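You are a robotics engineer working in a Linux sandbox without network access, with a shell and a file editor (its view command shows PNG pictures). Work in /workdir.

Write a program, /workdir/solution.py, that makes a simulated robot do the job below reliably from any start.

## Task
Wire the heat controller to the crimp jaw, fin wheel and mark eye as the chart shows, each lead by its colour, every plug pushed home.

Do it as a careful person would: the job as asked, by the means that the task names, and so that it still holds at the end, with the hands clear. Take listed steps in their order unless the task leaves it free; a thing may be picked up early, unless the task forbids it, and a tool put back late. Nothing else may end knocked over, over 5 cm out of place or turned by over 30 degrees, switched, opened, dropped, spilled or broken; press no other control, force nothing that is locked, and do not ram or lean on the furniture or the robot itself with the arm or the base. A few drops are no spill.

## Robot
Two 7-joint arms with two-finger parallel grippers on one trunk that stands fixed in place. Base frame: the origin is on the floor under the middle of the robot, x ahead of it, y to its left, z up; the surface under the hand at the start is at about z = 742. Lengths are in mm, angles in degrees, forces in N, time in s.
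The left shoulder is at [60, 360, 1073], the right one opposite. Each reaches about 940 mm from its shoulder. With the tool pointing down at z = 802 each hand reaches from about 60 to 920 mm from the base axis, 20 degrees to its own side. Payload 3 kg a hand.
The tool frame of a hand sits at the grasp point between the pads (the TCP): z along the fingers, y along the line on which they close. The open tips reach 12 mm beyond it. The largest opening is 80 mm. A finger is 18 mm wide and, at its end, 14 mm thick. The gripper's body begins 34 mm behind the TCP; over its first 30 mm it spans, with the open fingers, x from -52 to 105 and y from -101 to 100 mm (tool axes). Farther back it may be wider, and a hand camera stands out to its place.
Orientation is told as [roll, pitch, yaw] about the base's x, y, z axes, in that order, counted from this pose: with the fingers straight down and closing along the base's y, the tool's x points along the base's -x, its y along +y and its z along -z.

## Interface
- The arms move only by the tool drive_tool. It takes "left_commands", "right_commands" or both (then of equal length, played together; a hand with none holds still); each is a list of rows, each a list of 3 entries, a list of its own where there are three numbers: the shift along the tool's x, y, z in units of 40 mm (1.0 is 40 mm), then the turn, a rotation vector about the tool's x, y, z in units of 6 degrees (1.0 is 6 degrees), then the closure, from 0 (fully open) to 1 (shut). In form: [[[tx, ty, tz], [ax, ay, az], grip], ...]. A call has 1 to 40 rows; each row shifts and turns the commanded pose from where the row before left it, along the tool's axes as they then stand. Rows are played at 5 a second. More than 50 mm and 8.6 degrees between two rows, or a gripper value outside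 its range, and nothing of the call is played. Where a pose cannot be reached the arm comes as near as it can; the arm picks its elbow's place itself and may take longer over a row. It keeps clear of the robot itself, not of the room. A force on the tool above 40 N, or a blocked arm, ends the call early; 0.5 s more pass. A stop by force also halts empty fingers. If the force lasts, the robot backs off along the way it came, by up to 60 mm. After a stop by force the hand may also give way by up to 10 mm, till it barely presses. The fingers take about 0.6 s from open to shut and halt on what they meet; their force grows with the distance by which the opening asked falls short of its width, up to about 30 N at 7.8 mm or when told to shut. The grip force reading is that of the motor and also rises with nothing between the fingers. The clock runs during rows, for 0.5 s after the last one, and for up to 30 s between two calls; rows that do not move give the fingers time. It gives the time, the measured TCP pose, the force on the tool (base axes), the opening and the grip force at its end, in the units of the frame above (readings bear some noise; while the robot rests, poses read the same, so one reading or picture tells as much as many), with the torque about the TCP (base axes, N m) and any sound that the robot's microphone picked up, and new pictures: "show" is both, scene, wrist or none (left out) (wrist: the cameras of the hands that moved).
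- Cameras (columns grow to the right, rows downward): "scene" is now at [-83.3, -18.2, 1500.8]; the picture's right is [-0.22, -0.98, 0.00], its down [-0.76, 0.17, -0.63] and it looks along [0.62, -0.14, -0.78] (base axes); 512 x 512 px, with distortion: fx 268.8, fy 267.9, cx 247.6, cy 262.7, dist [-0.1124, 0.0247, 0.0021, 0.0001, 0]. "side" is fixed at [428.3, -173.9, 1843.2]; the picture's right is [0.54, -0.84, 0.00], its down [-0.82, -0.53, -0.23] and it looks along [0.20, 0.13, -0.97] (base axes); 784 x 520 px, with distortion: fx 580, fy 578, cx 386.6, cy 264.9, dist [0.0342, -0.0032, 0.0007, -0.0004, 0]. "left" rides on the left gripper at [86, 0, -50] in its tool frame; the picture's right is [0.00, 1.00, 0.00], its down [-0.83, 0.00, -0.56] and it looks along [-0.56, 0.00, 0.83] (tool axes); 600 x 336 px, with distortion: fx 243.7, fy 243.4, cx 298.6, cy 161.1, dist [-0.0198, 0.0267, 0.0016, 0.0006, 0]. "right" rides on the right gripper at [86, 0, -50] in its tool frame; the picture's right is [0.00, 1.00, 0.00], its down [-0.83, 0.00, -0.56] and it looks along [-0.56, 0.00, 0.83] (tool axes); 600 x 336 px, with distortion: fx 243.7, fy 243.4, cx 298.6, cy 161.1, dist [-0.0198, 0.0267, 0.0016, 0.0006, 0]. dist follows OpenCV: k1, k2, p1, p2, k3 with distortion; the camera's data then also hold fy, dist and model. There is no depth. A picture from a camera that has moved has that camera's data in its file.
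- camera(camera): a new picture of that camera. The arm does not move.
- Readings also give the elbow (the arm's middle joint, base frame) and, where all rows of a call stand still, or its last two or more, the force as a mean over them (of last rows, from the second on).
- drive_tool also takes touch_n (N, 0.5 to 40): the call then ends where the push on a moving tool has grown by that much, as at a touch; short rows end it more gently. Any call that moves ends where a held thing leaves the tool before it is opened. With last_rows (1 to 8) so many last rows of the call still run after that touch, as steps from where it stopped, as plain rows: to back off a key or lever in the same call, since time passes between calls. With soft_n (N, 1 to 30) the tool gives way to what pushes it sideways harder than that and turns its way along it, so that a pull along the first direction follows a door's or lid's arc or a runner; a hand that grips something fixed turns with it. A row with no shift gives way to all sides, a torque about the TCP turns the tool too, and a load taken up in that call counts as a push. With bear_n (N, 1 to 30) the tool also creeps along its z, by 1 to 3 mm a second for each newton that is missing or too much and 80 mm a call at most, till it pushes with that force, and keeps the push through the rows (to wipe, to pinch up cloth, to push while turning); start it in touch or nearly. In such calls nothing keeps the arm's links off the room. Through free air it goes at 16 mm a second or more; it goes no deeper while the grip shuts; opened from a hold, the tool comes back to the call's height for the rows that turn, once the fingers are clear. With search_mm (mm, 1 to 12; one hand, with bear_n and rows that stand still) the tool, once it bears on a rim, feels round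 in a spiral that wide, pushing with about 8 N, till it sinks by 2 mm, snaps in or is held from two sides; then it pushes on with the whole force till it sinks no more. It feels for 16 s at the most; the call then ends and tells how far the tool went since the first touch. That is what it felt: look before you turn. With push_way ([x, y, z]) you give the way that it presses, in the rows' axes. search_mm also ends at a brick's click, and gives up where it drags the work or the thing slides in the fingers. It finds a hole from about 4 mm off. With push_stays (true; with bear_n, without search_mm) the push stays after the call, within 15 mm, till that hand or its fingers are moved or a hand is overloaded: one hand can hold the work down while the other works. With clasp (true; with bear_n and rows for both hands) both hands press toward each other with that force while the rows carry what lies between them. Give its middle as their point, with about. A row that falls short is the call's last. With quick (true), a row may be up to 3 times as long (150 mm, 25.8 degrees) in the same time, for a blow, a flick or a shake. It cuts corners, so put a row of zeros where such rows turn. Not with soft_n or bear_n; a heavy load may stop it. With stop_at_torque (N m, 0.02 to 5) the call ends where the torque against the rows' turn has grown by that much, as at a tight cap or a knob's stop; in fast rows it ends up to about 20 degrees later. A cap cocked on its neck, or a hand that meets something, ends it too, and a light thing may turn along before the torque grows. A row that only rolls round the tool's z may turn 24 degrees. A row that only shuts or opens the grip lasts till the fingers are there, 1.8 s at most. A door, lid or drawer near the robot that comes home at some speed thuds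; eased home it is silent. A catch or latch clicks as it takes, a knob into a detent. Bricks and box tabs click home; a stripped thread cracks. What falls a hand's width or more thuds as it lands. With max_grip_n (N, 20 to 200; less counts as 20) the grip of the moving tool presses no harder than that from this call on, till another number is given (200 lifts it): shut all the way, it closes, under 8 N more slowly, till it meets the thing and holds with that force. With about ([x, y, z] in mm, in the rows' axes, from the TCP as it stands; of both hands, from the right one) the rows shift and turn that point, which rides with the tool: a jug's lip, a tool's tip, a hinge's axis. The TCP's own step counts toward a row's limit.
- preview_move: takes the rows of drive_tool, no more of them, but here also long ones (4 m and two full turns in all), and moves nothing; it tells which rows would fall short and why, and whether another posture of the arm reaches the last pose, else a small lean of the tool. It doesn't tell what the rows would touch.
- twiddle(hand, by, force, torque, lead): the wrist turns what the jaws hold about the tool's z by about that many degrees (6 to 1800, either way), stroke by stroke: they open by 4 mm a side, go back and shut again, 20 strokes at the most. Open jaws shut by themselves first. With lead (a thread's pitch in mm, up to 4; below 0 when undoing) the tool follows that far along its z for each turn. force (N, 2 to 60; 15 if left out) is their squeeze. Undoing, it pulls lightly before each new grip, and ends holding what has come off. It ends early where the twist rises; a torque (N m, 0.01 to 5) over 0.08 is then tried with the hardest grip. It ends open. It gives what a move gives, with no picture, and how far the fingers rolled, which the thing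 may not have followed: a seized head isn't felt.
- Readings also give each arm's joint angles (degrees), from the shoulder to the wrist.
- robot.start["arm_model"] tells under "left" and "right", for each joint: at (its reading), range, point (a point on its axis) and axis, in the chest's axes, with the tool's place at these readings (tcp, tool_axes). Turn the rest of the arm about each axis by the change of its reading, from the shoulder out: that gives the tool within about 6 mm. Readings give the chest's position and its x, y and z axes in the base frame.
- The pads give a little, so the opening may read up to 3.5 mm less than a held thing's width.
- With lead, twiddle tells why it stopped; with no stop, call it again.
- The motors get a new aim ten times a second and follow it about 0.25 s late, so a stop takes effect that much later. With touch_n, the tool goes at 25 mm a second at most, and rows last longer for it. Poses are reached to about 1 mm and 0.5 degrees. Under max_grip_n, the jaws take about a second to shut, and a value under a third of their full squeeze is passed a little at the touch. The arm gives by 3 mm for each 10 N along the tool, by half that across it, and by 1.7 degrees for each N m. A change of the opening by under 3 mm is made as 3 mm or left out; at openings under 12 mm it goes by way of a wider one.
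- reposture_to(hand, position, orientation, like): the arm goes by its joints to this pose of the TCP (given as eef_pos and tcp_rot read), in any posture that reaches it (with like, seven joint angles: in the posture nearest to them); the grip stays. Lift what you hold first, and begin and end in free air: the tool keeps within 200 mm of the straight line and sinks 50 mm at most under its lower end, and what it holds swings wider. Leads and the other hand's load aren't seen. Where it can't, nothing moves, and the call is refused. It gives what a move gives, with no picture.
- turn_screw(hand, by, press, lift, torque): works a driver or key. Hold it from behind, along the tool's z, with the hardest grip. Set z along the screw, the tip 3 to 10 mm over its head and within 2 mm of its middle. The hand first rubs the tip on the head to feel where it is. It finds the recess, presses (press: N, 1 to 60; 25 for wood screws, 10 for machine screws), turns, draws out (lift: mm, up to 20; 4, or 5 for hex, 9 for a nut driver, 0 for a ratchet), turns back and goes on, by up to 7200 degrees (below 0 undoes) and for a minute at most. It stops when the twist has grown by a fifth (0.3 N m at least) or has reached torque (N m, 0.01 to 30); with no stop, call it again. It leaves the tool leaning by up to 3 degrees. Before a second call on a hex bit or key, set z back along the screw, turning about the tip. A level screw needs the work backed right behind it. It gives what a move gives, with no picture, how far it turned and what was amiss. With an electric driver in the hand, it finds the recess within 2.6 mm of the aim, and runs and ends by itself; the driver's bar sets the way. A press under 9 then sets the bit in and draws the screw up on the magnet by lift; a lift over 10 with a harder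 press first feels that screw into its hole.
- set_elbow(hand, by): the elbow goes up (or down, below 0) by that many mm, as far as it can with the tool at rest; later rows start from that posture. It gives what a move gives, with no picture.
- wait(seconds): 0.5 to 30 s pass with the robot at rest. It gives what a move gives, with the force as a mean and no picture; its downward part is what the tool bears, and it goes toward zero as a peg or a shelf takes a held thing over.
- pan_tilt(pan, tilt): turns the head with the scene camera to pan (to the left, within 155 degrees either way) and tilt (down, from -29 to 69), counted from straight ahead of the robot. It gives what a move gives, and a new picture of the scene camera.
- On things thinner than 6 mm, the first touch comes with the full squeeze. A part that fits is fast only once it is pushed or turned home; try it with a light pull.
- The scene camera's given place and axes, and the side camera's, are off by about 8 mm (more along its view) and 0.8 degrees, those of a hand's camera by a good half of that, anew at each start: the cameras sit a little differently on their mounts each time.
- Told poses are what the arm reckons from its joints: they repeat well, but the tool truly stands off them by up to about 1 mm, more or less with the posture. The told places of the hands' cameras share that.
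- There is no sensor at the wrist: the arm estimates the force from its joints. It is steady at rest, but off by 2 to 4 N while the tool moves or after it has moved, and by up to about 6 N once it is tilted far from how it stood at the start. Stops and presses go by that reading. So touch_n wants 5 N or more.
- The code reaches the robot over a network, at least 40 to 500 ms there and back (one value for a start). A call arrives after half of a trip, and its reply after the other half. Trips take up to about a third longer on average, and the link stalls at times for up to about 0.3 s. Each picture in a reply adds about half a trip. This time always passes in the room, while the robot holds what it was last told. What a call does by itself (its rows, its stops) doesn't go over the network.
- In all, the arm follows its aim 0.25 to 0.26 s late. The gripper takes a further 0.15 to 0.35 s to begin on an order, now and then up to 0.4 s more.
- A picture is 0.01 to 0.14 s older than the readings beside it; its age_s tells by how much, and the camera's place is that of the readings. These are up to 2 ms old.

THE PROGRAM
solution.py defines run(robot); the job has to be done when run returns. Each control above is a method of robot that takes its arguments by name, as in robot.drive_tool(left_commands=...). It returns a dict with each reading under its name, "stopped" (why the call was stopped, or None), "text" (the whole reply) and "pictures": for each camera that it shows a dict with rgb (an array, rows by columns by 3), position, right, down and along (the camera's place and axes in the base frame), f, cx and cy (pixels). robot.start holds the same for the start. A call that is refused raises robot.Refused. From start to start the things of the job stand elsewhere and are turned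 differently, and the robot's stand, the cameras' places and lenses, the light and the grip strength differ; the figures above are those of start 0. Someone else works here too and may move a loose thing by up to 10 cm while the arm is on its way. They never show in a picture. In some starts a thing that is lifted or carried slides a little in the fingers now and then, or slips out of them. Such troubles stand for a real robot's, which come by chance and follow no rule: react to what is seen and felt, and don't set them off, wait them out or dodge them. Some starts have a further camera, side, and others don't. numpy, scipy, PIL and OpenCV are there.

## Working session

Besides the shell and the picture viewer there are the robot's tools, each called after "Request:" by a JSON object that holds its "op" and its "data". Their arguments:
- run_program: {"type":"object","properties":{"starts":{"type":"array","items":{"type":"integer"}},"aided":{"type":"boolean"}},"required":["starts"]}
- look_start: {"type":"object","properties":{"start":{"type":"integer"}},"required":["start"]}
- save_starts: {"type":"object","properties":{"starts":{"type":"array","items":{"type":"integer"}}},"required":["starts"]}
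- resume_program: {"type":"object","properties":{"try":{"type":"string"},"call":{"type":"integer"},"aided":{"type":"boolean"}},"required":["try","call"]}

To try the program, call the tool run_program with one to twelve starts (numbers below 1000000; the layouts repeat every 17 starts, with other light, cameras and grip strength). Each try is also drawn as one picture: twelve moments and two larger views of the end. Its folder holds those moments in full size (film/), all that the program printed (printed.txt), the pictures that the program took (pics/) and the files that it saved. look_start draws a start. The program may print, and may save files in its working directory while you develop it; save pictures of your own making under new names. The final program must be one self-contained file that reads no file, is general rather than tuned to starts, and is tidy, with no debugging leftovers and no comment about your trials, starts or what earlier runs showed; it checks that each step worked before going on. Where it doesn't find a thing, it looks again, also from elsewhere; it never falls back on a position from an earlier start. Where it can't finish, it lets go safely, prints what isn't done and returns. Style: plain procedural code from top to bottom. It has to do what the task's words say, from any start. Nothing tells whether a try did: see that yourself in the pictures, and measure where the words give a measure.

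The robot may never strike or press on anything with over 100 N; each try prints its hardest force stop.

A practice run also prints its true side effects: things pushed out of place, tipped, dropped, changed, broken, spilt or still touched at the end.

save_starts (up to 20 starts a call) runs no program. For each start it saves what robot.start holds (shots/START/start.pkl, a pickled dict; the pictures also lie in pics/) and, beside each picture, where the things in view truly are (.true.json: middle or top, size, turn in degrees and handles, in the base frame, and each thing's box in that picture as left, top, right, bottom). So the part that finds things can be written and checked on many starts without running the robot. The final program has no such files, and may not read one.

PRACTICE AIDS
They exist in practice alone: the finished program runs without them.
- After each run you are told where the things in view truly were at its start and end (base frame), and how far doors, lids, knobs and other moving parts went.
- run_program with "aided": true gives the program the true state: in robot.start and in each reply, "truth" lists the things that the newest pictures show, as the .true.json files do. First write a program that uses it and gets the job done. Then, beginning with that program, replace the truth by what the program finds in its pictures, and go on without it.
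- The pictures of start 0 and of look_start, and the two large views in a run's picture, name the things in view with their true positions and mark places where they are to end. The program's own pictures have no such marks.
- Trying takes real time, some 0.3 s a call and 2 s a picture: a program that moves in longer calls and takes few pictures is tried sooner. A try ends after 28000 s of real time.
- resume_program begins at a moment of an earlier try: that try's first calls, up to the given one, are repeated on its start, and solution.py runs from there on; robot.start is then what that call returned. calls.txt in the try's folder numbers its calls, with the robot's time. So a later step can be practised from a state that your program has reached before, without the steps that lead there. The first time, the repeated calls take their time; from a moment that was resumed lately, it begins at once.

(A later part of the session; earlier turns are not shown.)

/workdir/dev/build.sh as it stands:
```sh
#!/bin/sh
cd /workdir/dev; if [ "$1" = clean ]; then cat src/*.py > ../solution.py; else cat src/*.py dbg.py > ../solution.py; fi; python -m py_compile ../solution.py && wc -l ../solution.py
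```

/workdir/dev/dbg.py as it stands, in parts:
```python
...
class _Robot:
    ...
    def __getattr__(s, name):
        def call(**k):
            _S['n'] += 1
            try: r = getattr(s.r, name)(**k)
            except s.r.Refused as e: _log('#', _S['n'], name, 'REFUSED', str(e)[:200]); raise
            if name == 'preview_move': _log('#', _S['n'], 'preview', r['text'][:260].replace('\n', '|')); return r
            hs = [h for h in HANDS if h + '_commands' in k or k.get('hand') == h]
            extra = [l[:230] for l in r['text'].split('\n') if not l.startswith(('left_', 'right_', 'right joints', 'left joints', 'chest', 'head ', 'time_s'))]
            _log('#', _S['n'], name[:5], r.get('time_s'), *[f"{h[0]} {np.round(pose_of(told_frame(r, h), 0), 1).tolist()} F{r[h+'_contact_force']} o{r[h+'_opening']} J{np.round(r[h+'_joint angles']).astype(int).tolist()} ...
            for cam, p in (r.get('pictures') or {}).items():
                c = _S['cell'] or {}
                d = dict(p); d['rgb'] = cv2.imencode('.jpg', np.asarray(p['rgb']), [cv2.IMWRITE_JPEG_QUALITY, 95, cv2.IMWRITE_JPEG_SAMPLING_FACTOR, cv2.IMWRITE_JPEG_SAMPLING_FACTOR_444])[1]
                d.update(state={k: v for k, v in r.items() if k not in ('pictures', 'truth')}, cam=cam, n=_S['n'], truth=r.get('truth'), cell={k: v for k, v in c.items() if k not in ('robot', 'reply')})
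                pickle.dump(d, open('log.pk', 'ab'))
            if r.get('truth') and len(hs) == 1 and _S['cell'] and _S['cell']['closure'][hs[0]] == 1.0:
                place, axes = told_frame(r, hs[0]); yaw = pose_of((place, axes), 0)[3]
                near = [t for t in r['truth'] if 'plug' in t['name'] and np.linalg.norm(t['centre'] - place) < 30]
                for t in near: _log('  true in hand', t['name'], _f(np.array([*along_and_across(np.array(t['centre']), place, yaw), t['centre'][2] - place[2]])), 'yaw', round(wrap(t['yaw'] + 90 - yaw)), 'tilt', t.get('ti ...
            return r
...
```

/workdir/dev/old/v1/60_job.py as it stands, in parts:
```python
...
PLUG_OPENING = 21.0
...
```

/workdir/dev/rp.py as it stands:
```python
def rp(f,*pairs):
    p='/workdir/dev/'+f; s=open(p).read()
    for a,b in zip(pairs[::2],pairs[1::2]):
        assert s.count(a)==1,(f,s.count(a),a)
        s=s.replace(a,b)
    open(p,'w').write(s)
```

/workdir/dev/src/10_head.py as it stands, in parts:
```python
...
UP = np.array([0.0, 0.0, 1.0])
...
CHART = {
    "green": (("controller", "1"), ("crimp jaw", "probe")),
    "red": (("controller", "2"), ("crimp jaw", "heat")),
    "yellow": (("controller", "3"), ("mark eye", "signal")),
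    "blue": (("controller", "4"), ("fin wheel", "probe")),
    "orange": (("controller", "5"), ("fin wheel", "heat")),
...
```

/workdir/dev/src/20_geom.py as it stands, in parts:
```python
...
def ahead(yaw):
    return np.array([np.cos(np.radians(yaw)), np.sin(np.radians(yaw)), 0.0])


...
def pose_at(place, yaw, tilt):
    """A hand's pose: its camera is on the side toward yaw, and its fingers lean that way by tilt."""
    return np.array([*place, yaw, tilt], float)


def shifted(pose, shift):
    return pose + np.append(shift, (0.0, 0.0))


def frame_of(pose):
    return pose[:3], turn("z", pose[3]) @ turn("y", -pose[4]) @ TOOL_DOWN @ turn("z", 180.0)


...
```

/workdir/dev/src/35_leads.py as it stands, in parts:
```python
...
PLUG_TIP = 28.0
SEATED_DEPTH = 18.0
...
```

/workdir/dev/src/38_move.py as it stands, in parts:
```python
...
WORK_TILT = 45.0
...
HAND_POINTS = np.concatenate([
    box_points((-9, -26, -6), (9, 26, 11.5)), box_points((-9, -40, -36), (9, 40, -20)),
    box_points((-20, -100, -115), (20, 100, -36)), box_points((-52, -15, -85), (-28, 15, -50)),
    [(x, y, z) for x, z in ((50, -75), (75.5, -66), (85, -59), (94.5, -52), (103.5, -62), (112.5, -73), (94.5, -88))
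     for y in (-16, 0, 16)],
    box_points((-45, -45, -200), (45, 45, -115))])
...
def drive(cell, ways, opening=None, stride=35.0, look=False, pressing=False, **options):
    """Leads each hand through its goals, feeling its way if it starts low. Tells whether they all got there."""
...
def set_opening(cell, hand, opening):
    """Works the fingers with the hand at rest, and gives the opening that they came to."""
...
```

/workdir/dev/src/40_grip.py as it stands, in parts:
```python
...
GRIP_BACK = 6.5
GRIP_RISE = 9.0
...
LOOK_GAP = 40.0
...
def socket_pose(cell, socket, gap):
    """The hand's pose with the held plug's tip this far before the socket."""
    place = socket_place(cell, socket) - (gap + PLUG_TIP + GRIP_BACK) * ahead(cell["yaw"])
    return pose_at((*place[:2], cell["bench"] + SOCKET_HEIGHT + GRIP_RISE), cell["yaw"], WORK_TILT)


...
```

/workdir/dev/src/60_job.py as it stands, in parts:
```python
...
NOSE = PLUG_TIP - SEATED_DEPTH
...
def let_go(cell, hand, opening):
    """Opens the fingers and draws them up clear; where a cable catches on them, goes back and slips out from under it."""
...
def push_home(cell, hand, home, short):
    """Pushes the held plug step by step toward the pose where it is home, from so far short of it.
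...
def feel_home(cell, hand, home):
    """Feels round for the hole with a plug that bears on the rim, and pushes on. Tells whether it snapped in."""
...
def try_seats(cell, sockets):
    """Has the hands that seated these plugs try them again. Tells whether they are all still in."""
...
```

```bash
cd /workdir/dev; grep -nE "< choose_move|> look_closely|preview|< shift_plug|< plug_in|> shift_plug" ../runs/015_start43/trace.txt | sed -E 's/ +/ /g; s/cpu.*//; s/\(1 is at the shoulder\)//; s/preview every row is in reach.*/OK/' | awk '/preview/{n++; last=$0; next} {if(n){print "   " n " fails: " substr(last,1,150); n=0} print substr($0,1,150)}' | grep -vE "OK$" | head -150
```

```text
16: < choose_move [b<708,-3,-12;1.31>,[controller,4],{place:[673.3, 243.2, 746.9],yaw:18.70}] 
19: > look_closely left b<708,-3,-12;1.31>
24: > shift_plug left b<709,-3,-12;1.33> way(d5 c3 [703.9, -1.7, 755.4, -11.9, 20.0]->[668.6, 241.6, 755.4, 18.7, 20.0])
49: < shift_plug True 
56: < choose_move [g<637,-47,-40;1.31>,[controller,1],{place:[594.0, -162.4, 748.0],yaw:-36.30}] 
58: > look_closely right g<637,-47,-40;1.31>
62: > shift_plug right g<639,-47,-40;1.33> way(d0 c34 [638.7, -47.1, 756.5, -39.9, 20.0]->[594.0, -162.4, 756.5, -36.3, 20.0])
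87: < shift_plug True 
93: < choose_move [g<709,40,1;1.32>,[crimp jaw,probe],None] 
95: > look_closely left g<709,40,1;1.32>
145: < plug_in True 
152: < choose_move [b<623,-79,-58;1.31>,[fin wheel,probe],{place:[641.6, -8.3, 747.3],yaw:-25.36}] 
154: > look_closely right b<623,-79,-58;1.31>
158: > shift_plug right b<624,-79,-59;1.33> way(d5 c13 [621.9, -74.3, 755.8, -59.0, 20.0]->[637.1, -6.2, 755.8, -25.4, 20.0])
182: < shift_plug True 
188: < choose_move [g<582,-168,-58;1.29>,[controller,1],None] 
190: > look_closely right g<582,-168,-58;1.29>
281: < plug_in False 
287: < choose_move [g<566,-173,-81;1.23>,[controller,1],None] 
289: > look_closely right g<566,-173,-81;1.23>
371: < plug_in False 
378: < choose_move [o<587,-224,43;1.30>,[fin wheel,heat],None] 
380: > look_closely right o<587,-224,43;1.30>
430: < plug_in True 
437: < choose_move [o<561,-138,68;1.28>,[controller,5],None] 
439: > look_closely right o<561,-138,68;1.28>
489: < plug_in True 
496: < choose_move [g<717,-97,-7;1.30>,[controller,1],{place:[592.0, -177.7, 747.3],yaw:-40.25}] 
498: > look_closely right g<717,-97,-7;1.30>
502: > shift_plug right g<717,-90,-9;1.30> way(d42 c47 [675.5, -83.6, 755.4, -9.3, 35.0]->[560.0, -150.6, 755.4, -40.2, 35.0])
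516: < shift_plug False 
522: < choose_move [b<674,241,34;1.29>,[controller,4],None] 
524: > look_closely left b<674,241,34;1.29>
574: < plug_in True 
581: < choose_move [b<648,-32,4;1.30>,[fin wheel,probe],None] 
583: > look_closely right b<648,-32,4;1.30>
633: < plug_in True 
640: < choose_move [g<717,-97,-8;1.31>,[controller,1],{place:[625.8, -133.8, 747.3],yaw:-34.82}] 
642: > look_closely right g<717,-97,-8;1.31>
646: > shift_plug right g<717,-90,-9;1.31> way(d58 c64 [659.3, -80.3, 755.4, -13.8, 35.0]->[578.6, -100.1, 755.4, -39.8, 35.0])
660: < shift_plug False 
666: < choose_move [y<522,-534,30;1.29>,[mark eye,signal],None] 
668: > look_closely right y<522,-534,30;1.29>
716: < plug_in True 
723: < choose_move [y<585,-429,27;1.30>,[controller,3],{place:[590.7, -188.2, 747.3],yaw:31.03}] 
725: > look_closely right y<585,-429,27;1.30>
729: > shift_plug right y<585,-429,26;1.33> way(d5 c9 [580.3, -431.3, 755.8, 26.0, 20.0]->[586.4, -190.7, 755.8, 31.0, 20.0])
753: < shift_plug True 
759: < choose_move [y<586,-194,62;1.30>,[controller,3],{place:[534.3, -187.8, 747.3],yaw:37.38}] 
761: > look_closely right y<586,-194,62;1.30>
765: > shift_plug right y<587,-195,63;1.34> way(d42 c167 [568.6, -232.8, 755.4, 68.1, 35.0]->[501.4, -213.8, 755.4, 42.4, 35.0])
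780: < shift_plug False 
787: < choose_move [g<718,-90,-7;1.30>,[controller,1],{place:[629.6, -103.2, 747.3],yaw:-34.38}] 
789: > look_closely right g<718,-90,-7;1.30>
793: > shift_plug right g<717,-91,-9;1.30> way(d74 c74 [643.7, -78.3, 754.8, -13.8, 20.0]->[569.4, -60.3, 754.8, -39.4, 20.0])
807: < shift_plug False 
813: < choose_move [r<765,254,-38;1.33>,[crimp jaw,heat],{place:[648.3, 268.4, 747.3],yaw:9.14}] 
815: > look_closely left r<765,254,-38;1.33>
819: > shift_plug left r<766,254,-38;1.34> way(d5 c9 [761.6, 257.1, 755.8, -37.9, 20.0]->[643.4, 267.6, 755.8, 9.1, 20.0])
843: < shift_plug True 
850: < choose_move [r<648,267,8;1.29>,[crimp jaw,heat],None] 
852: > look_closely left r<648,267,8;1.29>
902: < plug_in True 
909: < choose_move [r<693,175,48;1.30>,[controller,2],{place:[641.2, -11.5, 747.3],yaw:-35.02}] 
911: > look_closely left r<693,175,48;1.30>
915: > shift_plug left r<694,175,48;1.34> way(d106 c119 [620.7, 99.5, 754.8, 38.0, 20.0]->[536.0, -8.1, 754.8, -10.0, 20.0])
936: < shift_plug True 
942: < choose_move [g<724,-59,-8;1.31>,[controller,1],{place:[569.0, -136.3, 747.3],yaw:-43.38}] 
944: > look_closely right g<724,-59,-8;1.31>
952: < choose_move [r<632,52,-29;1.24>,[controller,2],{place:[615.2, 6.0, 747.3],yaw:-41.45}] 
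954: > look_closely left r<632,52,-29;1.24>
958: > shift_plug left r<628,53,-29;1.24> way(d10 c67 [619.6, 58.2, 756.4, -28.8, 35.0]->[607.7, 12.6, 756.4, -41.4, 35.0])
982: < shift_plug True 
989: < choose_move [g<717,-91,-8;1.31>,[controller,1],{place:[623.5, -151.8, 747.3],yaw:-35.32}] 
991: > look_closely right g<717,-91,-8;1.31>
995: > shift_plug right g<716,-91,-11;1.31> way(d90 c97 [628.8, -70.7, 754.8, -20.6, 20.0]->[552.7, -96.5, 754.8, -45.3, 20.0])
1009: < shift_plug False 
1015: < choose_move [y<584,-197,65;1.28>,[controller,3],{place:[533.9, -190.7, 747.3],yaw:37.18}] 
1017: > look_closely right y<584,-197,65;1.28>
   6 fails: 1025: # 466 preview right hand would fall short: row 11, 12, 13, 14, 15 (row 11: joint 7 at its end ; short by 50.0 mm and 0.0 degrees; another postur
1027: > shift_plug right y<587,-197,65;1.33> way(d106 c265 [538.7, -291.2, 755.4, 49.5, 35.0]->[499.0, -290.3, 755.4, 57.2, 35.0])
1047: < shift_plug True 
1054: < choose_move [y<534,-197,80;1.27>,[controller,3],{place:[591.7, -180.3, 747.3],yaw:31.67}] 
1056: > look_closely right y<534,-197,80;1.27>
1060: > shift_plug right y<534,-198,81;1.34> way(d5 c20 [533.5, -202.5, 755.8, 81.1, 20.0]->[587.4, -182.9, 755.8, 31.7, 20.0])
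1084: < shift_plug True 
1091: < choose_move [g<717,-91,-7;1.30>,[controller,1],{place:[660.4, -83.4, 747.3],yaw:-28.89}] 
1093: > look_closely right g<717,-91,-7;1.30>
1097: > shift_plug right g<717,-90,-8;1.30> way(d106 c129 [614.8, -64.4, 754.8, -22.7, 20.0]->[574.4, -22.6, 754.8, -43.9, 20.0])
1111: < shift_plug False 
1117: < choose_move [r<621,2,-38;1.31>,[controller,2],None] 
1119: > look_closely right r<621,2,-38;1.31>
1169: < plug_in True 
1176: < choose_move [g<717,-97,-9;1.30>,[controller,1],{place:[533.5, -194.4, 747.3],yaw:-48.50}] 
1178: > look_closely right g<717,-97,-9;1.30>
1182: > shift_plug right g<716,-90,-9;1.30> way(d42 c168 [675.0, -83.2, 755.4, -13.7, 35.0]->[505.7, -163.0, 755.4, -53.5, 35.0])
1196: < shift_plug False 
1202: < choose_move [g<718,-91,-8;1.30>,[controller,1],{place:[635.6, -56.1, 747.3],yaw:-34.77}] 
1204: > look_closely right g<718,-91,-8;1.30>
1208: > shift_plug right g<716,-91,-9;1.30> way(d58 c184 [659.4, -80.9, 755.4, -13.6, 35.0]->[588.8, -21.9, 755.4, -39.8, 35.0])
1222: < shift_plug False 
1228: < choose_move [g<719,-85,-8;1.30>,[controller,1],{place:[540.9, -135.4, 747.3],yaw:-47.38}] 
1230: > look_closely right g<719,-85,-8;1.30>
1234: > shift_plug right g<716,-92,-9;1.30> way(d122 c182 [600.7, -57.1, 755.4, -38.7, 35.0]->[472.7, -36.1, 755.4, -77.4, 35.0])
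1257: < shift_plug False 
1263: < choose_move [g<717,-96,-9;1.31>,[controller,1],{place:[665.7, -41.4, 747.3],yaw:-28.24}] 
1265: > look_closely right g<717,-96,-9;1.31>
1269: > shift_plug right g<716,-88,-7;1.20> way(d218 c188 [536.1, 10.5, 754.8, -81.5, 20.0]->[534.8, 116.7, 754.8, -103.2, 20.0])
1293: < shift_plug False 
1299: < choose_move [y<588,-187,65;1.29>,[controller,3],{place:[628.4, -336.8, 747.3],yaw:16.27}] 
1301: > look_closely right y<588,-187,65;1.29>
   14 fails: 1317: # 616 preview right hand would fall short: row 5, 6, 7, 8, 9, 10, 11, 12, 13 (row 5: joint 5, 6 at its end ; short by 33.0 mm and 17.0 degrees; 
1323: < choose_move [g<718,-84,-9;1.29>,[controller,1],{place:[621.4, -168.2, 747.3],yaw:-35.91}] 
1325: > look_closely right g<718,-84,-9;1.29>
1329: > shift_plug right g<716,-91,-9;1.29> way(d74 c196 [644.2, -73.9, 754.8, -23.8, 20.0]->[565.2, -120.6, 754.8, -50.9, 20.0])
1343: < shift_plug False 
1349: < choose_move [y<588,-187,65;1.29>,[controller,3],{place:[532.3, -204.1, 747.3],yaw:36.34}] 
1351: > look_closely right y<588,-187,65;1.29>
   4 fails: 1357: # 640 preview right hand would fall short: row 6, 7, 8, 9, 10, 11, 12, 13, 14, 15 (row 6: joint 7 at its end ; short by 31.0 mm and 18.0 degrees
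1359: > shift_plug right y<588,-187,67;1.34> way(d202 c273 [500.9, -368.0, 754.8, -98.4, 20.0]->[580.7, -398.7, 754.8, -58.7, 20.0])
1396: < shift_plug True 
1402: < choose_move [y<521,-246,82;1.28>,[controller,3],{place:[591.5, -181.8, 747.3],yaw:31.54}] 
1404: > look_closely right y<521,-246,82;1.28>
1408: > shift_plug right y<523,-247,82;1.33> way(d5 c20 [521.9, -251.9, 755.8, 82.0, 20.0]->[587.2, -184.5, 755.8, 31.5, 20.0])
1436: < shift_plug False 
1443: < choose_move [y<526,-246,76;1.29>,[controller,3],None] 
1445: > look_closely right y<526,-246,76;1.29>
1453: < choose_move [y<525,-247,76;1.28>,[controller,3],{place:[588.4, -206.1, 747.3],yaw:29.72}] 
1455: > look_closely right y<525,-247,76;1.28>
1459: > shift_plug right y<527,-247,79;1.33> way(d-11 c36 [528.6, -236.3, 755.8, 79.4, 20.0]->[598.0, -200.7, 755.8, 29.7, 20.0])
1483: < shift_plug True 
1490: < choose_move [y<587,-213,58;1.30>,[controller,3],None] 
1492: > look_closely right y<587,-213,58;1.30>
1552: < plug_in True 
1558: < choose_move [g<719,-84,-8;1.31>,[controller,1],{place:[562.9, -185.0, 747.3],yaw:-44.37}] 
1560: > look_closely right g<719,-84,-8;1.31>
1564: > shift_plug right g<716,-91,-10;1.20> way(d90 c211 [629.5, -67.7, 754.8, -25.0, 20.0]->[504.9, -116.6, 754.8, -59.4, 20.0])
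1578: < shift_plug False 
1584: < choose_move [g<717,-96,-10;1.30>,[controller,1],{place:[561.3, -197.7, 747.3],yaw:-44.84}] 
1586: > look_closely right g<717,-96,-10;1.30>
1590: > shift_plug right g<716,-89,-10;1.30> way(d106 c226 [614.5, -60.0, 754.8, -20.1, 20.0]->[494.1, -116.2, 754.8, -54.8, 20.0])
1614: < shift_plug False 
1620: < choose_move [g<705,-117,-11;1.31>,[controller,1],{place:[561.5, -195.7, 747.3],yaw:-44.76}] 
1622: > look_closely right g<705,-117,-11;1.31>
1630: < choose_move [g<715,-86,-4;1.28>,[controller,1],{place:[593.3, -167.5, 747.3],yaw:-39.91}] 
1632: > look_closely right g<715,-86,-4;1.28>
1636: > shift_plug right g<709,-91,-7;1.28> way(d194 c245 [538.4, -10.8, 755.4, -56.6, 35.0]->[605.3, 20.6, 755.4, -124.9, 35.0])
1662: < shift_plug True 
1668: < choose_move [g<547,-84,-82;1.25>,[controller,1],None] 
1670: > look_closely right g<547,-84,-82;1.25>
```

```bash
cd /workdir/dev; mkdir -p old/v4; cp src/*.py old/v4/; grep -n '"seated"' src/*.py; cat > e9.py <<'E'
from rp import rp
rp('src/60_job.py',
'''    """Lines the held plug up with its socket and pushes it home. Tells whether it is home."""''',
'''    """Lines the held plug up with its socket and pushes it home, or else draws it back. Tells whether it stays in."""''',
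'''        if push_home(cell, hand, home, NOSE - 2.0) or feel_home(cell, hand, home):
            cell["shifts"][colour] = []
            place = cell["frame"][hand][0] + (tip - PLUG_TIP - GRIP_BACK) * forward
            cell["seated"][socket] = {"hand": hand, "grip": pose_at(place, cell["yaw"], WORK_TILT)}
            return True
    drive(cell, {hand: [shifted(cell["pose"][hand], -22.0 * forward), before]}, stride=6.0)
    return False
''',
'''        snapped = push_home(cell, hand, home, NOSE - 2.0) or feel_home(cell, hand, home)
        place = cell["frame"][hand][0]
        place = place + ((mouth - place) @ forward - SEATED_DEPTH - GRIP_BACK) * forward
        cell["seats"][socket] = {"colour": colour, "hand": hand, "grip": pose_at(place, cell["yaw"], WORK_TILT)}
        if snapped:
            cell["seated"].add(socket)
        if snapped or not drive(cell, {hand: [shifted(cell["pose"][hand], -NOSE * forward)]}, stride=2.0, touch_n=12.0):
            return True
    drive(cell, {hand: [shifted(cell["pose"][hand], -15.0 * forward), before]}, stride=6.0)
    return False
''',
'''        let_go(cell, hand, 26.0)
        return True
    put_back''',
'''        let_go(cell, hand, 26.0)
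        cell["shifts"][plug["colour"]] = []
        return True
    put_back''',
'''    hand, grip = cell["seated"][socket]["hand"], cell["seated"][socket]["grip"]
''','''    hand, grip = cell["seats"][socket]["hand"], cell["seats"][socket]["grip"]
''',
'''            push_home(cell, hand, grip, -2.5)
        else:
            del cell["seated"][socket]
''','''            push_home(cell, hand, grip, -2.5)
            cell["seated"].add(socket)
        else:
            cell["seated"].discard(socket)
            del cell["seats"][socket]
''',
'''    """Has the hands that seated these plugs try them again. Tells whether they are all still in."""
''','''    """Has the hands that brought plugs to these sockets try them again. Tells whether all was as it was thought to be."""
    before = set(cell["seated"])
''',
'''        own = [socket for socket, seat in cell["seated"].items() if socket in sockets and seat["hand"] == hand]
''','''        own = [socket for socket in sockets if socket in cell["seats"] and cell["seats"][socket]["hand"] == hand]
''',
'''    return all(socket in cell["seated"] for socket in sockets)
''','''    return cell["seated"] == before
''',
'''        if not try_seats(cell, [socket for colour, sockets in CHART.items() for socket in sockets if socket in cell["seated"]
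                                and (complete or not still_seated(cell, sights, colour, socket))]):
''','''        if not try_seats(cell, [socket for socket, seat in cell["seats"].items()
                                if complete or shows_seated(cell, sights, seat) != (socket in cell["seated"])]):
''',
'''"seated": {}, "felt"''','''"seats": {}, "seated": set(), "felt"''')
rp('src/55_look.py',
'''def still_seated(cell, sights, colour, socket):
    """Whether some sight shows a plug of that colour at its place in the socket."""
    home = cell["seated"][socket]["grip"][:3]''',
'''def shows_seated(cell, sights, seat):
    """Whether some sight shows a plug of the right colour at its place in a socket."""
    home = seat["grip"][:3]''',
'''sight["masks"][colour], home)''','''sight["masks"][seat["colour"]], home)''')
rp('src/35_leads.py','''cell["seated"].keys() & set(CHART[colour])''','''cell["seated"] & set(CHART[colour])''')
rp('src/38_move.py','''def clearance(cell, poses):
    """The least room between the hand and the devices, the seated plugs or what stands behind them."""''',
'''def clearance(cell, poses, outside=HAND_POINTS):
    """The least room between the hand and the devices, the seated plugs or what stands behind them."""''',
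'''place + HAND_POINTS @ axes.T''','''place + outside @ axes.T''')
rp('src/40_grip.py','''    goal = socket_pose(cell, socket, LOOK_GAP)
''','''    goal = socket_pose(cell, socket, LOOK_GAP)
    tip = np.array([(GRIP_BACK + PLUG_TIP) * ahead(grip[3]) - GRIP_RISE * UP]) @ frame_of(grip)[1]
''',
'''        if clearance(cell, [grip] + way) > 4.0:
''','''        if clearance(cell, [grip] + way) > 4.0 and clearance(cell, way[1:], tip) > 14.0:
''')
E
python e9.py; ./build.sh; sed -n 590,630p ../runs/015_start41/trace.txt | sed -E 's/ +/ /g; s/stops so far.*//; s/true in hand/T/; s/the force on the tool changed.*/TOUCH/' | cut -c1-300
```

```text
src/35_leads.py:176:        for socket in cell["seated"].keys() & set(CHART[colour]):
src/38_move.py:34:    boxes = np.array([*device_boxes(cell), behind, *(seated_box(cell, socket) for socket in cell["seated"])])
src/40_grip.py:88:    anchors = [socket_place(cell, socket) for socket in CHART[plug["colour"]] if socket in cell["seated"]]
src/45_plan.py:141:    free = [end for end in (0, 1) if sockets[end] not in cell["seated"]]
src/55_look.py:87:    if not cell["seated"]:
src/55_look.py:115:    home = cell["seated"][socket]["grip"][:3] + GRIP_BACK * ahead(cell["yaw"]) - GRIP_RISE * UP
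src/60_job.py:225:            cell["seated"][socket] = {"hand": hand, "grip": pose_at(place, cell["yaw"], WORK_TILT)}
src/60_job.py:250:    hand, grip = cell["seated"][socket]["hand"], cell["seated"][socket]["grip"]
src/60_job.py:257:            del cell["seated"][socket]
src/60_job.py:311:        own = [socket for socket, seat in cell["seated"].items() if socket in sockets and seat["hand"] == hand]
src/60_job.py:319:    return all(socket in cell["seated"] for socket in sockets)
src/60_job.py:329:        complete = len(cell["seated"]) == 2 * len(CHART)
src/60_job.py:330:        if not try_seats(cell, [socket for colour, sockets in CHART.items() for socket in sockets if socket in cell["seated"]
src/60_job.py:342:            "seated": {}, "felt": {}, "failures": [], "shifts": {colour: [] for colour in COLOURS}}
src/60_job.py:354:            if socket not in cell["seated"]:
1657 ../solution.py
 # 265 drive 650.9 r [748.2,-232.3,796.0,-5.9,44.7] F[0.6,-0.8,0.1] o52.1 J[-48,78,66,107,-136,52,-90] stopped in row 3 (right hand): TOUCH
 > laden_side right
 < laden_side None cpu0.0
 # 266 drive 651.8 r [748.0,-232.3,795.7,-6.0,45.3] F[2.4,1.1,3.3] o52.1 J[-48,78,66,107,-137,52,-89]
 < plug_in True cpu0.5
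 # 267 drive 653.1 r [748.0,-232.7,796.1,-5.9,45.1] F[2.0,1.6,2.4] o52.8 J[-48,78,66,107,-137,52,-89] stopped in row 3 (right hand): TOUCH
 # 268 drive 654.7 r [747.9,-232.2,796.6,-6.0,44.9] F[4.6,1.3,-0.6] o53.3 J[-47,77,65,107,-136,51,-89] stopped in row 3 (right hand): TOUCH
 # 269 drive 656.6 r [748.1,-233.0,797.7,-5.9,44.1] F[0.7,-0.2,3.5] o54.5 J[-47,77,65,107,-135,51,-90] stopped in row 4 (right hand): TOUCH
 # 270 drive 657.8 r [748.1,-232.4,797.6,-5.7,43.8] F[3.2,3.2,1.3] o53.5 J[-47,76,65,106,-134,50,-90] stopped in row 1 (right hand): TOUCH
 > take_posture right [649.8, -317.2, 955.2, -6.2, 22.0]
 < take_posture False cpu0.0
 # 271 drive 659.0 l [563.9,516.0,988.7,34.2,19.7] F[0.4,-1.2,0.6] o79.7 J[-102,79,102,135,-92,83,-111] r [748.0,-232.4,797.7,-5.6,43.9] F[4.1,0.8,0.7] o56.6 J[-47,76,65,106,-134,50,-90] stopped in row 1 (right hand): TOUCH
 # 272 drive 662.0 l [701.4,149.8,954.4,-6.0,22.0] F[-1.3,0.9,0.9] o79.7 J[-47,79,91,108,-98,75,-122]
 # 273 drive 663.3 r [748.0,-232.4,798.3,-5.7,43.7] F[-1.2,2.4,0.6] o56.6 J[-47,75,64,106,-133,50,-90] stopped in row 3 (right hand): TOUCH
 # 274 drive 664.4 r [747.9,-231.2,798.1,-5.8,44.4] F[3.3,3.7,3.5] o59.0 J[-46,75,64,106,-134,50,-88] stopped in row 2 (right hand): TOUCH
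 # 275 drive 665.6 r [747.9,-232.1,798.4,-5.8,43.8] F[-5.8,-6.6,3.4] o58.8 J[-46,74,64,106,-133,49,-89] stopped in row 2 (right hand): TOUCH
 # 276 drive 666.8 r [747.8,-232.4,798.7,-5.7,43.4] F[1.7,0.4,-0.6] o56.9 J[-46,74,64,106,-132,49,-89] stopped in row 1 (right hand): TOUCH
 > take_posture right [658.4, -237.7, 955.2, -6.2, 22.0]
 < take_posture False cpu0.0
 # 277 camer None taken
 # 278 camer None taken
 # 279 drive 668.2 l [700.3,144.8,954.3,-6.1,22.1] F[-0.9,-0.1,0.3] o79.7 J[-47,79,90,108,-98,75,-122] r [747.7,-232.4,798.8,-5.5,43.5] F[2.7,0.8,-1.4] o56.9 J[-46,74,63,106,-132,48,-89] stopped in row 1 (right hand): TOUCH
 # 280 drive 670.0 l [649.1,-34.8,954.7,-5.9,22.1] F[1.3,0.8,-0.1] o79.7 J[-24,77,89,99,-99,80,-109]
 # 281 drive 671.3 r [747.4,-233.2,798.7,-5.5,43.5] F[-2.9,-1.8,-3.7] o59.5 J[-46,73,63,106,-132,48,-88] stopped in row 3 (right hand): TOUCH
 # 282 drive 673.0 r [747.6,-231.8,798.9,-5.6,43.8] F[-1.8,1.5,-3.1] o61.0 J[-45,73,62,106,-132,48,-88] stopped in row 3 (right hand): TOUCH
 # 283 drive 674.4 r [747.7,-233.4,799.1,-5.5,43.4] F[-4.7,-3.1,0.3] o59.5 J[-45,72,62,106,-131,47,-88] stopped in row 3 (right hand): TOUCH
 # 284 drive 675.7 r [747.5,-233.6,799.4,-5.2,43.4] F[1.7,0.6,-1.8] o59.8 J[-45,72,62,106,-131,46,-88] stopped in row 1 (right hand): TOUCH
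 > take_posture right [607.0, -433.3, 955.2, -6.2, 22.0]
 < take_posture False cpu0.0
 # 285 camer None taken
 # 286 camer None taken
 # 287 drive 680.8 l [557.3,520.7,990.0,35.2,20.1] F[-0.4,-0.6,-1.0] o79.7 J[-104,80,102,136,-93,84,-110]
 # 288 drive 682.1 r [747.5,-233.5,799.5,-5.3,43.2] F[0.0,-0.7,0.2] o59.8 J[-45,71,62,106,-131,46,-88] stopped in row 3 (right hand): TOUCH
 # 289 drive 683.2 r [747.4,-232.9,799.3,-5.3,43.5] F[0.9,-0.1,-1.5] o61.2 J[-44,71,61,106,-131,46,-87] stopped in row 2 (right hand): TOUCH
 # 290 drive 684.9 r [747.5,-233.3,799.6,-5.2,43.1] F[-7.2,-5.0,1.4] o59.8 J[-44,70,61,106,-130,45,-87] stopped in row 4 (right hand): TOUCH
 # 291 drive 686.2 r [747.4,-233.3,799.7,-5.2,42.7] F[-1.4,-1.5,-4.0] o59.3 J[-44,70,60,106,-129,45,-87] stopped in row 1 (right hand): TOUCH
 > take_posture right [658.4, -237.7, 955.2, -6.2, 22.0]
 < take_posture False cpu0.0
 > press_again [fin wheel,probe]
 # 292 drive 707.6 r [727.3,-444.2,820.3,-6.4,45.5] F[1.0,0.4,2.9] o25.9 J[-69,69,62,111,-135,33,-98]
 # 293 drive 709.8 r [726.2,-444.7,792.6,-6.3,45.1] F[-0.4,1.5,3.0] o25.9 J[-68,72,60,109,-138,32,-97]
```

```bash
cd /workdir/dev; cat > e10.py <<'E'
from rp import rp
rp('src/60_job.py','stride=2.0, touch_n=12.0):','stride=2.0, touch_n=16.0):')
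rp('src/55_look.py','''        drive(cell, {hand: [here, shifted(here, max(95.0 - up, 0.0) * UP), high]}, stride=10.0, touch_n=push)
        pull = cell["reply"][hand + "_contact_force"] - idle
        give = 15.0 * pull / (np.linalg.norm(pull) + 3.0)
''','''        if not drive(cell, {hand: [here, shifted(here, max(95.0 - up, 0.0) * UP), high]}, stride=10.0, touch_n=push):
            pull = cell["reply"][hand + "_contact_force"] - idle
            give = 15.0 * pull / (np.linalg.norm(pull) + 3.0)
            set_opening(cell, hand, PLUG_OPENING)
''')
E
python e10.py; ./build.sh
```

```text
1658 ../solution.py
```

Request:
{"op": "run_program", "data": {"starts": [100,109,111,104,115,118]}}

```text
start 100: the program ran to its end; ended at 1186 s after 514 calls; force stops 0; side effects: none; picture: runs/016_start100/film.png
truly, at the start (base frame, mm): green lead middle [599.0, 62.0, 737.0]; green plug middle [623.0, 212.0, 741.0], turned -27.0 degrees; green plug middle [729.0, 105.0, 741.0], turned -39.0 degrees; red lead middle [682.0, 409.0, 737.0]; red plug middle [807.0, 412.0, 741.0], turned -107.0 degrees; red plug middle [797.0, 329.0, 741.0], turned -113.0 degrees; yellow lead middle [506.0, -373.0, 737.0]; yellow plug middle [578.0, -257.0, 741.0], turned -48.0 degrees; yellow plug middle [638.0, -342.0, 741.0], turned -63.0 degrees; blue lead middle [508.0, -49.0, 738.0]; blue plug middle [643.0, -20.0, 741.0], turned -93.0 degrees; blue plug middle [624.0, -91.0, 741.0], turned -90.0 degrees; orange lead middle [467.0, -133.0, 739.0]; orange plug middle [585.0, -135.0, 741.0], turned -115.0 degrees; orange plug middle [586.0, -209.0, 741.0], turned -110.0 degrees
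truly, at the end (base frame, mm): green lead middle [657.0, 125.0, 768.0]; green plug middle [776.0, 187.0, 779.0], turned 82.0 degrees; green plug middle [754.0, 35.0, 779.0], turned 82.0 degrees; red lead middle [660.0, 131.0, 757.0]; red plug middle [783.0, 239.0, 779.0], turned -98.0 degrees; red plug middle [748.0, -10.0, 779.0], turned -98.0 degrees; yellow lead middle [649.0, -226.0, 769.0]; yellow plug middle [742.0, -54.0, 779.0], turned -98.0 degrees; yellow plug middle [691.0, -415.0, 779.0], turned -99.0 degrees; blue lead middle [608.0, -191.0, 755.0]; blue plug middle [736.0, -99.0, 779.0], turned -98.0 degrees; blue plug middle [706.0, -313.0, 778.0], turned -98.0 degrees; orange lead middle [600.0, -186.0, 756.0]; orange plug middle [729.0, -143.0, 779.0], turned -98.0 degrees; orange plug middle [713.0, -261.0, 779.0], turned -98.0 degrees
10 seated; pl:bR+ sh:oR+ sh:yR+ pl:bR+ pl:yR+ sh:oR+ sh:yR+ pl:oR+ pl:oR+ sh:gL+ pl:yR+ pl:gL+ sh:gL+ pl:gL+ pl:rL+ sh:rL+ pl:rL+

start 109: the program ran to its end; ended at 1228 s after 521 calls; force stops 0; side effects: none; picture: runs/016_start109/film.png
truly, at the start (base frame, mm): green lead middle [633.0, -34.0, 743.0]; green plug middle [756.0, 10.0, 747.0], turned -78.0 degrees; green plug middle [754.0, -109.0, 747.0], turned -109.0 degrees; red lead middle [649.0, 116.0, 743.0]; red plug middle [717.0, 210.0, 747.0], turned -59.0 degrees; red plug middle [780.0, 173.0, 747.0], turned -54.0 degrees; yellow lead middle [525.0, -426.0, 743.0]; yellow plug middle [661.0, -506.0, 747.0], turned -129.0 degrees; yellow plug middle [528.0, -547.0, 747.0], turned -145.0 degrees; blue lead middle [566.0, -219.0, 746.0]; blue plug middle [681.0, -126.0, 747.0], turned -67.0 degrees; blue plug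 middle [672.0, -225.0, 749.0], turned -58.0 degrees; orange lead middle [513.0, -307.0, 743.0]; orange plug middle [637.0, -285.0, 747.0], turned -105.0 degrees; orange plug middle [637.0, -350.0, 747.0], turned -78.0 degrees
truly, at the end (base frame, mm): green lead middle [658.0, -7.0, 761.0]; green plug middle [785.0, 54.0, 784.0], turned -95.0 degrees; green plug middle [769.0, -98.0, 784.0], turned -96.0 degrees; red lead middle [668.0, -8.0, 766.0]; red plug middle [790.0, 106.0, 784.0], turned -95.0 degrees; red plug middle [764.0, -143.0, 784.0], turned -97.0 degrees; yellow lead middle [672.0, -362.0, 778.0]; yellow plug middle [759.0, -188.0, 784.0], turned -96.0 degrees; yellow plug middle [721.0, -551.0, 784.0], turned -96.0 degrees; blue lead middle [635.0, -333.0, 763.0]; blue plug middle [755.0, -233.0, 784.0], turned -96.0 degrees; blue plug middle [732.0, -448.0, 784.0], turned -96.0 degrees; orange lead middle [623.0, -322.0, 761.0]; orange plug middle [750.0, -278.0, 784.0], turned -96.0 degrees; orange plug middle [737.0, -396.0, 784.0], turned -96.0 degrees
10 seated; sh:oR+ sh:bR+ sh:rL+ pl:gL+ sh:gR+ pl:gR+ pl:bR+ pl:rR+ sh:rL+ pl:rL+ sh:bR+ pl:bR+ pl:oR+ pl:oR+ pl:yR+ sh:yR+ pl:yR+

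start 111: the program ran to its end; ended at 1104 s after 482 calls; force stops 0; side effects: none; picture: runs/016_start111/film.png
truly, at the start (base frame, mm): green lead middle [559.0, 47.0, 745.0]; green plug middle [709.0, 44.0, 748.0], turned -102.0 degrees; green plug middle [638.0, -46.0, 748.0], turned -110.0 degrees; red lead middle [633.0, 283.0, 744.0]; red plug middle [766.0, 255.0, 748.0], turned -128.0 degrees; red plug middle [708.0, 171.0, 748.0], turned -123.0 degrees; yellow lead middle [419.0, -495.0, 744.0]; yellow plug middle [556.0, -448.0, 748.0], turned -78.0 degrees; yellow plug middle [523.0, -533.0, 748.0], turned -60.0 degrees; blue lead middle [559.0, 6.0, 744.0]; blue plug middle [710.0, -2.0, 748.0], turned -102.0 degrees; blue plug middle [631.0, -94.0, 748.0], turned -116.0 degrees; orange lead middle [465.0, -239.0, 744.0]; orange plug middle [561.0, -138.0, 748.0], turned -47.0 degrees; orange plug middle [587.0, -223.0, 748.0], turned -47.0 degrees
truly, at the end (base frame, mm): green lead middle [649.0, -75.0, 779.0]; green plug middle [735.0, 63.0, 785.0], turned -95.0 degrees; green plug middle [716.0, -89.0, 785.0], turned -97.0 degrees; red lead middle [619.0, 2.0, 766.0]; red plug middle [741.0, 115.0, 786.0], turned -96.0 degrees; red plug middle [711.0, -134.0, 786.0], turned -96.0 degrees; yellow lead middle [613.0, -351.0, 777.0]; yellow plug middle [705.0, -178.0, 786.0], turned -97.0 degrees; yellow plug middle [662.0, -540.0, 786.0], turned -97.0 degrees; blue lead middle [605.0, -302.0, 772.0]; blue plug middle [700.0, -223.0, 785.0], turned -97.0 degrees; blue plug middle [674.0, -437.0, 786.0], turned -97.0 degrees; orange lead middle [569.0, -302.0, 759.0]; orange plug middle [695.0, -267.0, 785.0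], turned -97.0 degrees; orange plug middle [680.0, -386.0, 785.0], turned -97.0 degrees
10 seated; sh:bL+ pl:gL+ pl:gR+ pl:oR+ pl:oR+ pl:yR+ pl:bR+ sh:bR- sh:bR+ sh:bR+ pl:bR+ pl:yR+ pl:rL+ sh:rL+ pl:rL+

start 104: the program ran to its end; ended at 944 s after 384 calls; force stops 0; side effects: none; picture: runs/016_start104/film.png
truly, at the start (base frame, mm): green lead middle [602.0, 57.0, 734.0]; green plug middle [729.0, 96.0, 738.0], turned -91.0 degrees; green plug middle [728.0, 16.0, 738.0], turned -91.0 degrees; red lead middle [545.0, 141.0, 734.0]; red plug middle [633.0, 242.0, 738.0], turned -44.0 degrees; red plug middle [677.0, 160.0, 738.0], turned -67.0 degrees; yellow lead middle [508.0, -498.0, 734.0]; yellow plug middle [653.0, -461.0, 738.0], turned -88.0 degrees; yellow plug middle [609.0, -568.0, 738.0], turned -92.0 degrees; blue lead middle [549.0, -146.0, 734.0]; blue plug middle [643.0, -54.0, 738.0], turned -65.0 degrees; blue plug middle [693.0, -171.0, 738.0], turned -87.0 degrees; orange lead middle [519.0, -236.0, 734.0]; orange plug middle [646.0, -208.0, 738.0], turned -88.0 degrees; orange plug middle [642.0, -248.0, 738.0], turned -80.0 degrees
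truly, at the end (base frame, mm): green lead middle [629.0, 23.0, 751.0]; green plug middle [749.0, 101.0, 775.0], turned -90.0 degrees; green plug middle [749.0, -52.0, 775.0], turned -90.0 degrees; red lead middle [640.0, 30.0, 757.0]; red plug middle [749.0, 153.0, 775.0], turned -90.0 degrees; red plug middle [749.0, -98.0, 775.0], turned -90.0 degrees; yellow lead middle [679.0, -325.0, 771.0]; yellow plug middle [749.0, -142.0, 775.0], turned -90.0 degrees; yellow plug middle [748.0, -507.0, 775.0], turned -91.0 degrees; blue lead middle [634.0, -295.0, 756.0]; blue plug middle [749.0, -187.0, 775.0], turned -90.0 degrees; blue plug middle [748.0, -403.0, 775.0], turned -91.0 degrees; orange lead middle [626.0, -288.0, 752.0]; orange plug middle [748.0, -232.0, 775.0], turned -91.0 degrees; orange plug middle [748.0, -351.0, 775.0], turned -90.0 degrees
10 seated; pl:bR+ pl:oR+ pl:oR+ pl:bR+ pl:gR+ pl:rL+ pl:gL+ pl:rL+ pl:yR+ pl:yR+

start 115: the program ran to its end; ended at 1132 s after 507 calls; force stops 0; side effects: none; picture: runs/016_start115/film.png
truly, at the start (base frame, mm): green lead middle [525.0, -140.0, 751.0]; green plug middle [634.0, -128.0, 755.0], turned -111.0 degrees; green plug middle [660.0, -164.0, 755.0], turned -81.0 degrees; red lead middle [615.0, 16.0, 751.0]; red plug middle [711.0, 107.0, 755.0], turned -65.0 degrees; red plug middle [751.0, 17.0, 755.0], turned -87.0 degrees; yellow lead middle [430.0, -545.0, 751.0]; yellow plug middle [569.0, -478.0, 755.0], turned -77.0 degrees; yellow plug middle [536.0, -623.0, 755.0], turned -90.0 degrees; blue lead middle [530.0, -248.0, 751.0]; blue plug middle [657.0, -260.0, 755.0], turned -109.0 degrees; blue plug middle [644.0, -311.0, 755.0], turned -105.0 degrees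; orange lead middle [506.0, -405.0, 751.0]; orange plug middle [629.0, -431.0, 755.0], turned -111.0 degrees; orange plug middle [622.0, -453.0, 755.0], turned -104.0 degrees
truly, at the end (base frame, mm): green lead middle [642.0, -90.0, 771.0]; green plug middle [775.0, -37.0, 793.0], turned -102.0 degrees; green plug middle [746.0, -189.0, 793.0], turned -101.0 degrees; red lead middle [655.0, -90.0, 770.0]; red plug middle [784.0, 13.0, 793.0], turned -100.0 degrees; red plug middle [737.0, -233.0, 793.0], turned -101.0 degrees; yellow lead middle [627.0, -444.0, 789.0]; yellow plug middle [729.0, -277.0, 793.0], turned -101.0 degrees; yellow plug middle [661.0, -636.0, 793.0], turned -101.0 degrees; blue lead middle [587.0, -407.0, 774.0]; blue plug middle [720.0, -322.0, 793.0], turned -101.0 degrees; blue plug middle [680.0, -534.0, 793.0], turned -101.0 degrees; orange lead middle [582.0, -396.0, 770.0]; orange plug middle [712.0, -366.0, 793.0], turned -101.0 degrees; orange plug middle [690.0, -483.0, 793.0], turned -101.0 degrees
10 seated; sh:yR+ sh:oR+ pl:gR+ pl:gR+ pl:oR+ pl:oR+ pl:bR+ sh:bR+ pl:bR+ sh:rL+ pl:rR+ sh:rL+ sh:rL+ pl:rL+ pl:yR+ pl:yR+

start 118: the program ran to its end; ended at 3021 s after 1153 calls; force stops 0; side effects: none; picture: runs/016_start118/film.png
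truly, at the start (base frame, mm): green lead middle [589.0, 163.0, 751.0]; green plug middle [678.0, 258.0, 755.0], turned -40.0 degrees; green plug middle [712.0, 198.0, 755.0], turned -66.0 degrees; red lead middle [536.0, 273.0, 751.0]; red plug middle [555.0, 382.0, 755.0], turned -42.0 degrees; red plug middle [669.0, 358.0, 755.0], turned -40.0 degrees; yellow lead middle [555.0, -259.0, 751.0]; yellow plug middle [690.0, -181.0, 755.0], turned -66.0 degrees; yellow plug middle [664.0, -324.0, 755.0], turned -90.0 degrees; blue lead middle [543.0, 68.0, 752.0]; blue plug middle [653.0, 62.0, 755.0], turned -107.0 degrees; blue plug middle [671.0, 78.0, 755.0], turned -108.0 degrees; orange lead middle [528.0, -154.0, 751.0]; orange plug middle [609.0, -47.0, 755.0], turned -56.0 degrees; orange plug middle [663.0, -132.0, 755.0], turned -66.0 degrees
truly, at the end (base frame, mm): green lead middle [608.0, 223.0, 765.0]; green plug middle [705.0, 324.0, 792.0], turned -78.0 degrees; green plug middle [738.0, 173.0, 792.0], turned -77.0 degrees; red lead middle [661.0, 190.0, 782.0]; red plug middle [694.0, 374.0, 792.0], turned -77.0 degrees; red plug middle [748.0, 129.0, 792.0], turned -78.0 degrees; yellow lead middle [731.0, -106.0, 787.0]; yellow plug middle [757.0, 86.0, 792.0], turned -78.0 degrees; yellow plug middle [835.0, -271.0, 792.0], turned -78.0 degrees; blue lead middle [729.0, -23.0, 791.0]; blue plug middle [767.0, 41.0, 792.0], turned 102.0 degrees; blue plug middle [813.0, -169.0, 792.0], turned 102.0 degrees; orange lead middle [670.0, -86.0, 768.0]; orange plug middle [776.0, -2.0, 792.0], turned -79.0 degrees; orange plug middle [802.0, -119.0, 792.0], turned -78.0 degrees
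10 seated; sh:yR+ sh:bL+ sh:bL+ pl:yR+ sh:bL+ pl:oR+ pl:oR+ pl:bR+ sh:bL+ sh:yR+ pl:gL+ sh:gL+ pl:rL+ sh:gL+ pl:gL- pl:gL- sh:gL- sh:gL- sh:gL+ sh:rL+ pl:rL+ sh:gL+ pl:gL+ sh:yR+ sh:bL- sh:bL- sh:bL- sh:bL- sh:bL- sh:bL- sh:bL+ pl:bR- sh:bR- sh:yR+ sh:yR+ sh:yR+ sh:yR+ sh:yR+ sh:yR+ sh:yR+ sh:yR+ sh:yR+ sh:bR- sh:bR+ sh:yR+ pl:yR+ sh:bL+ sh:bL+ sh:bL- sh:bL- sh:bR- sh:bR- pl:bR+
```

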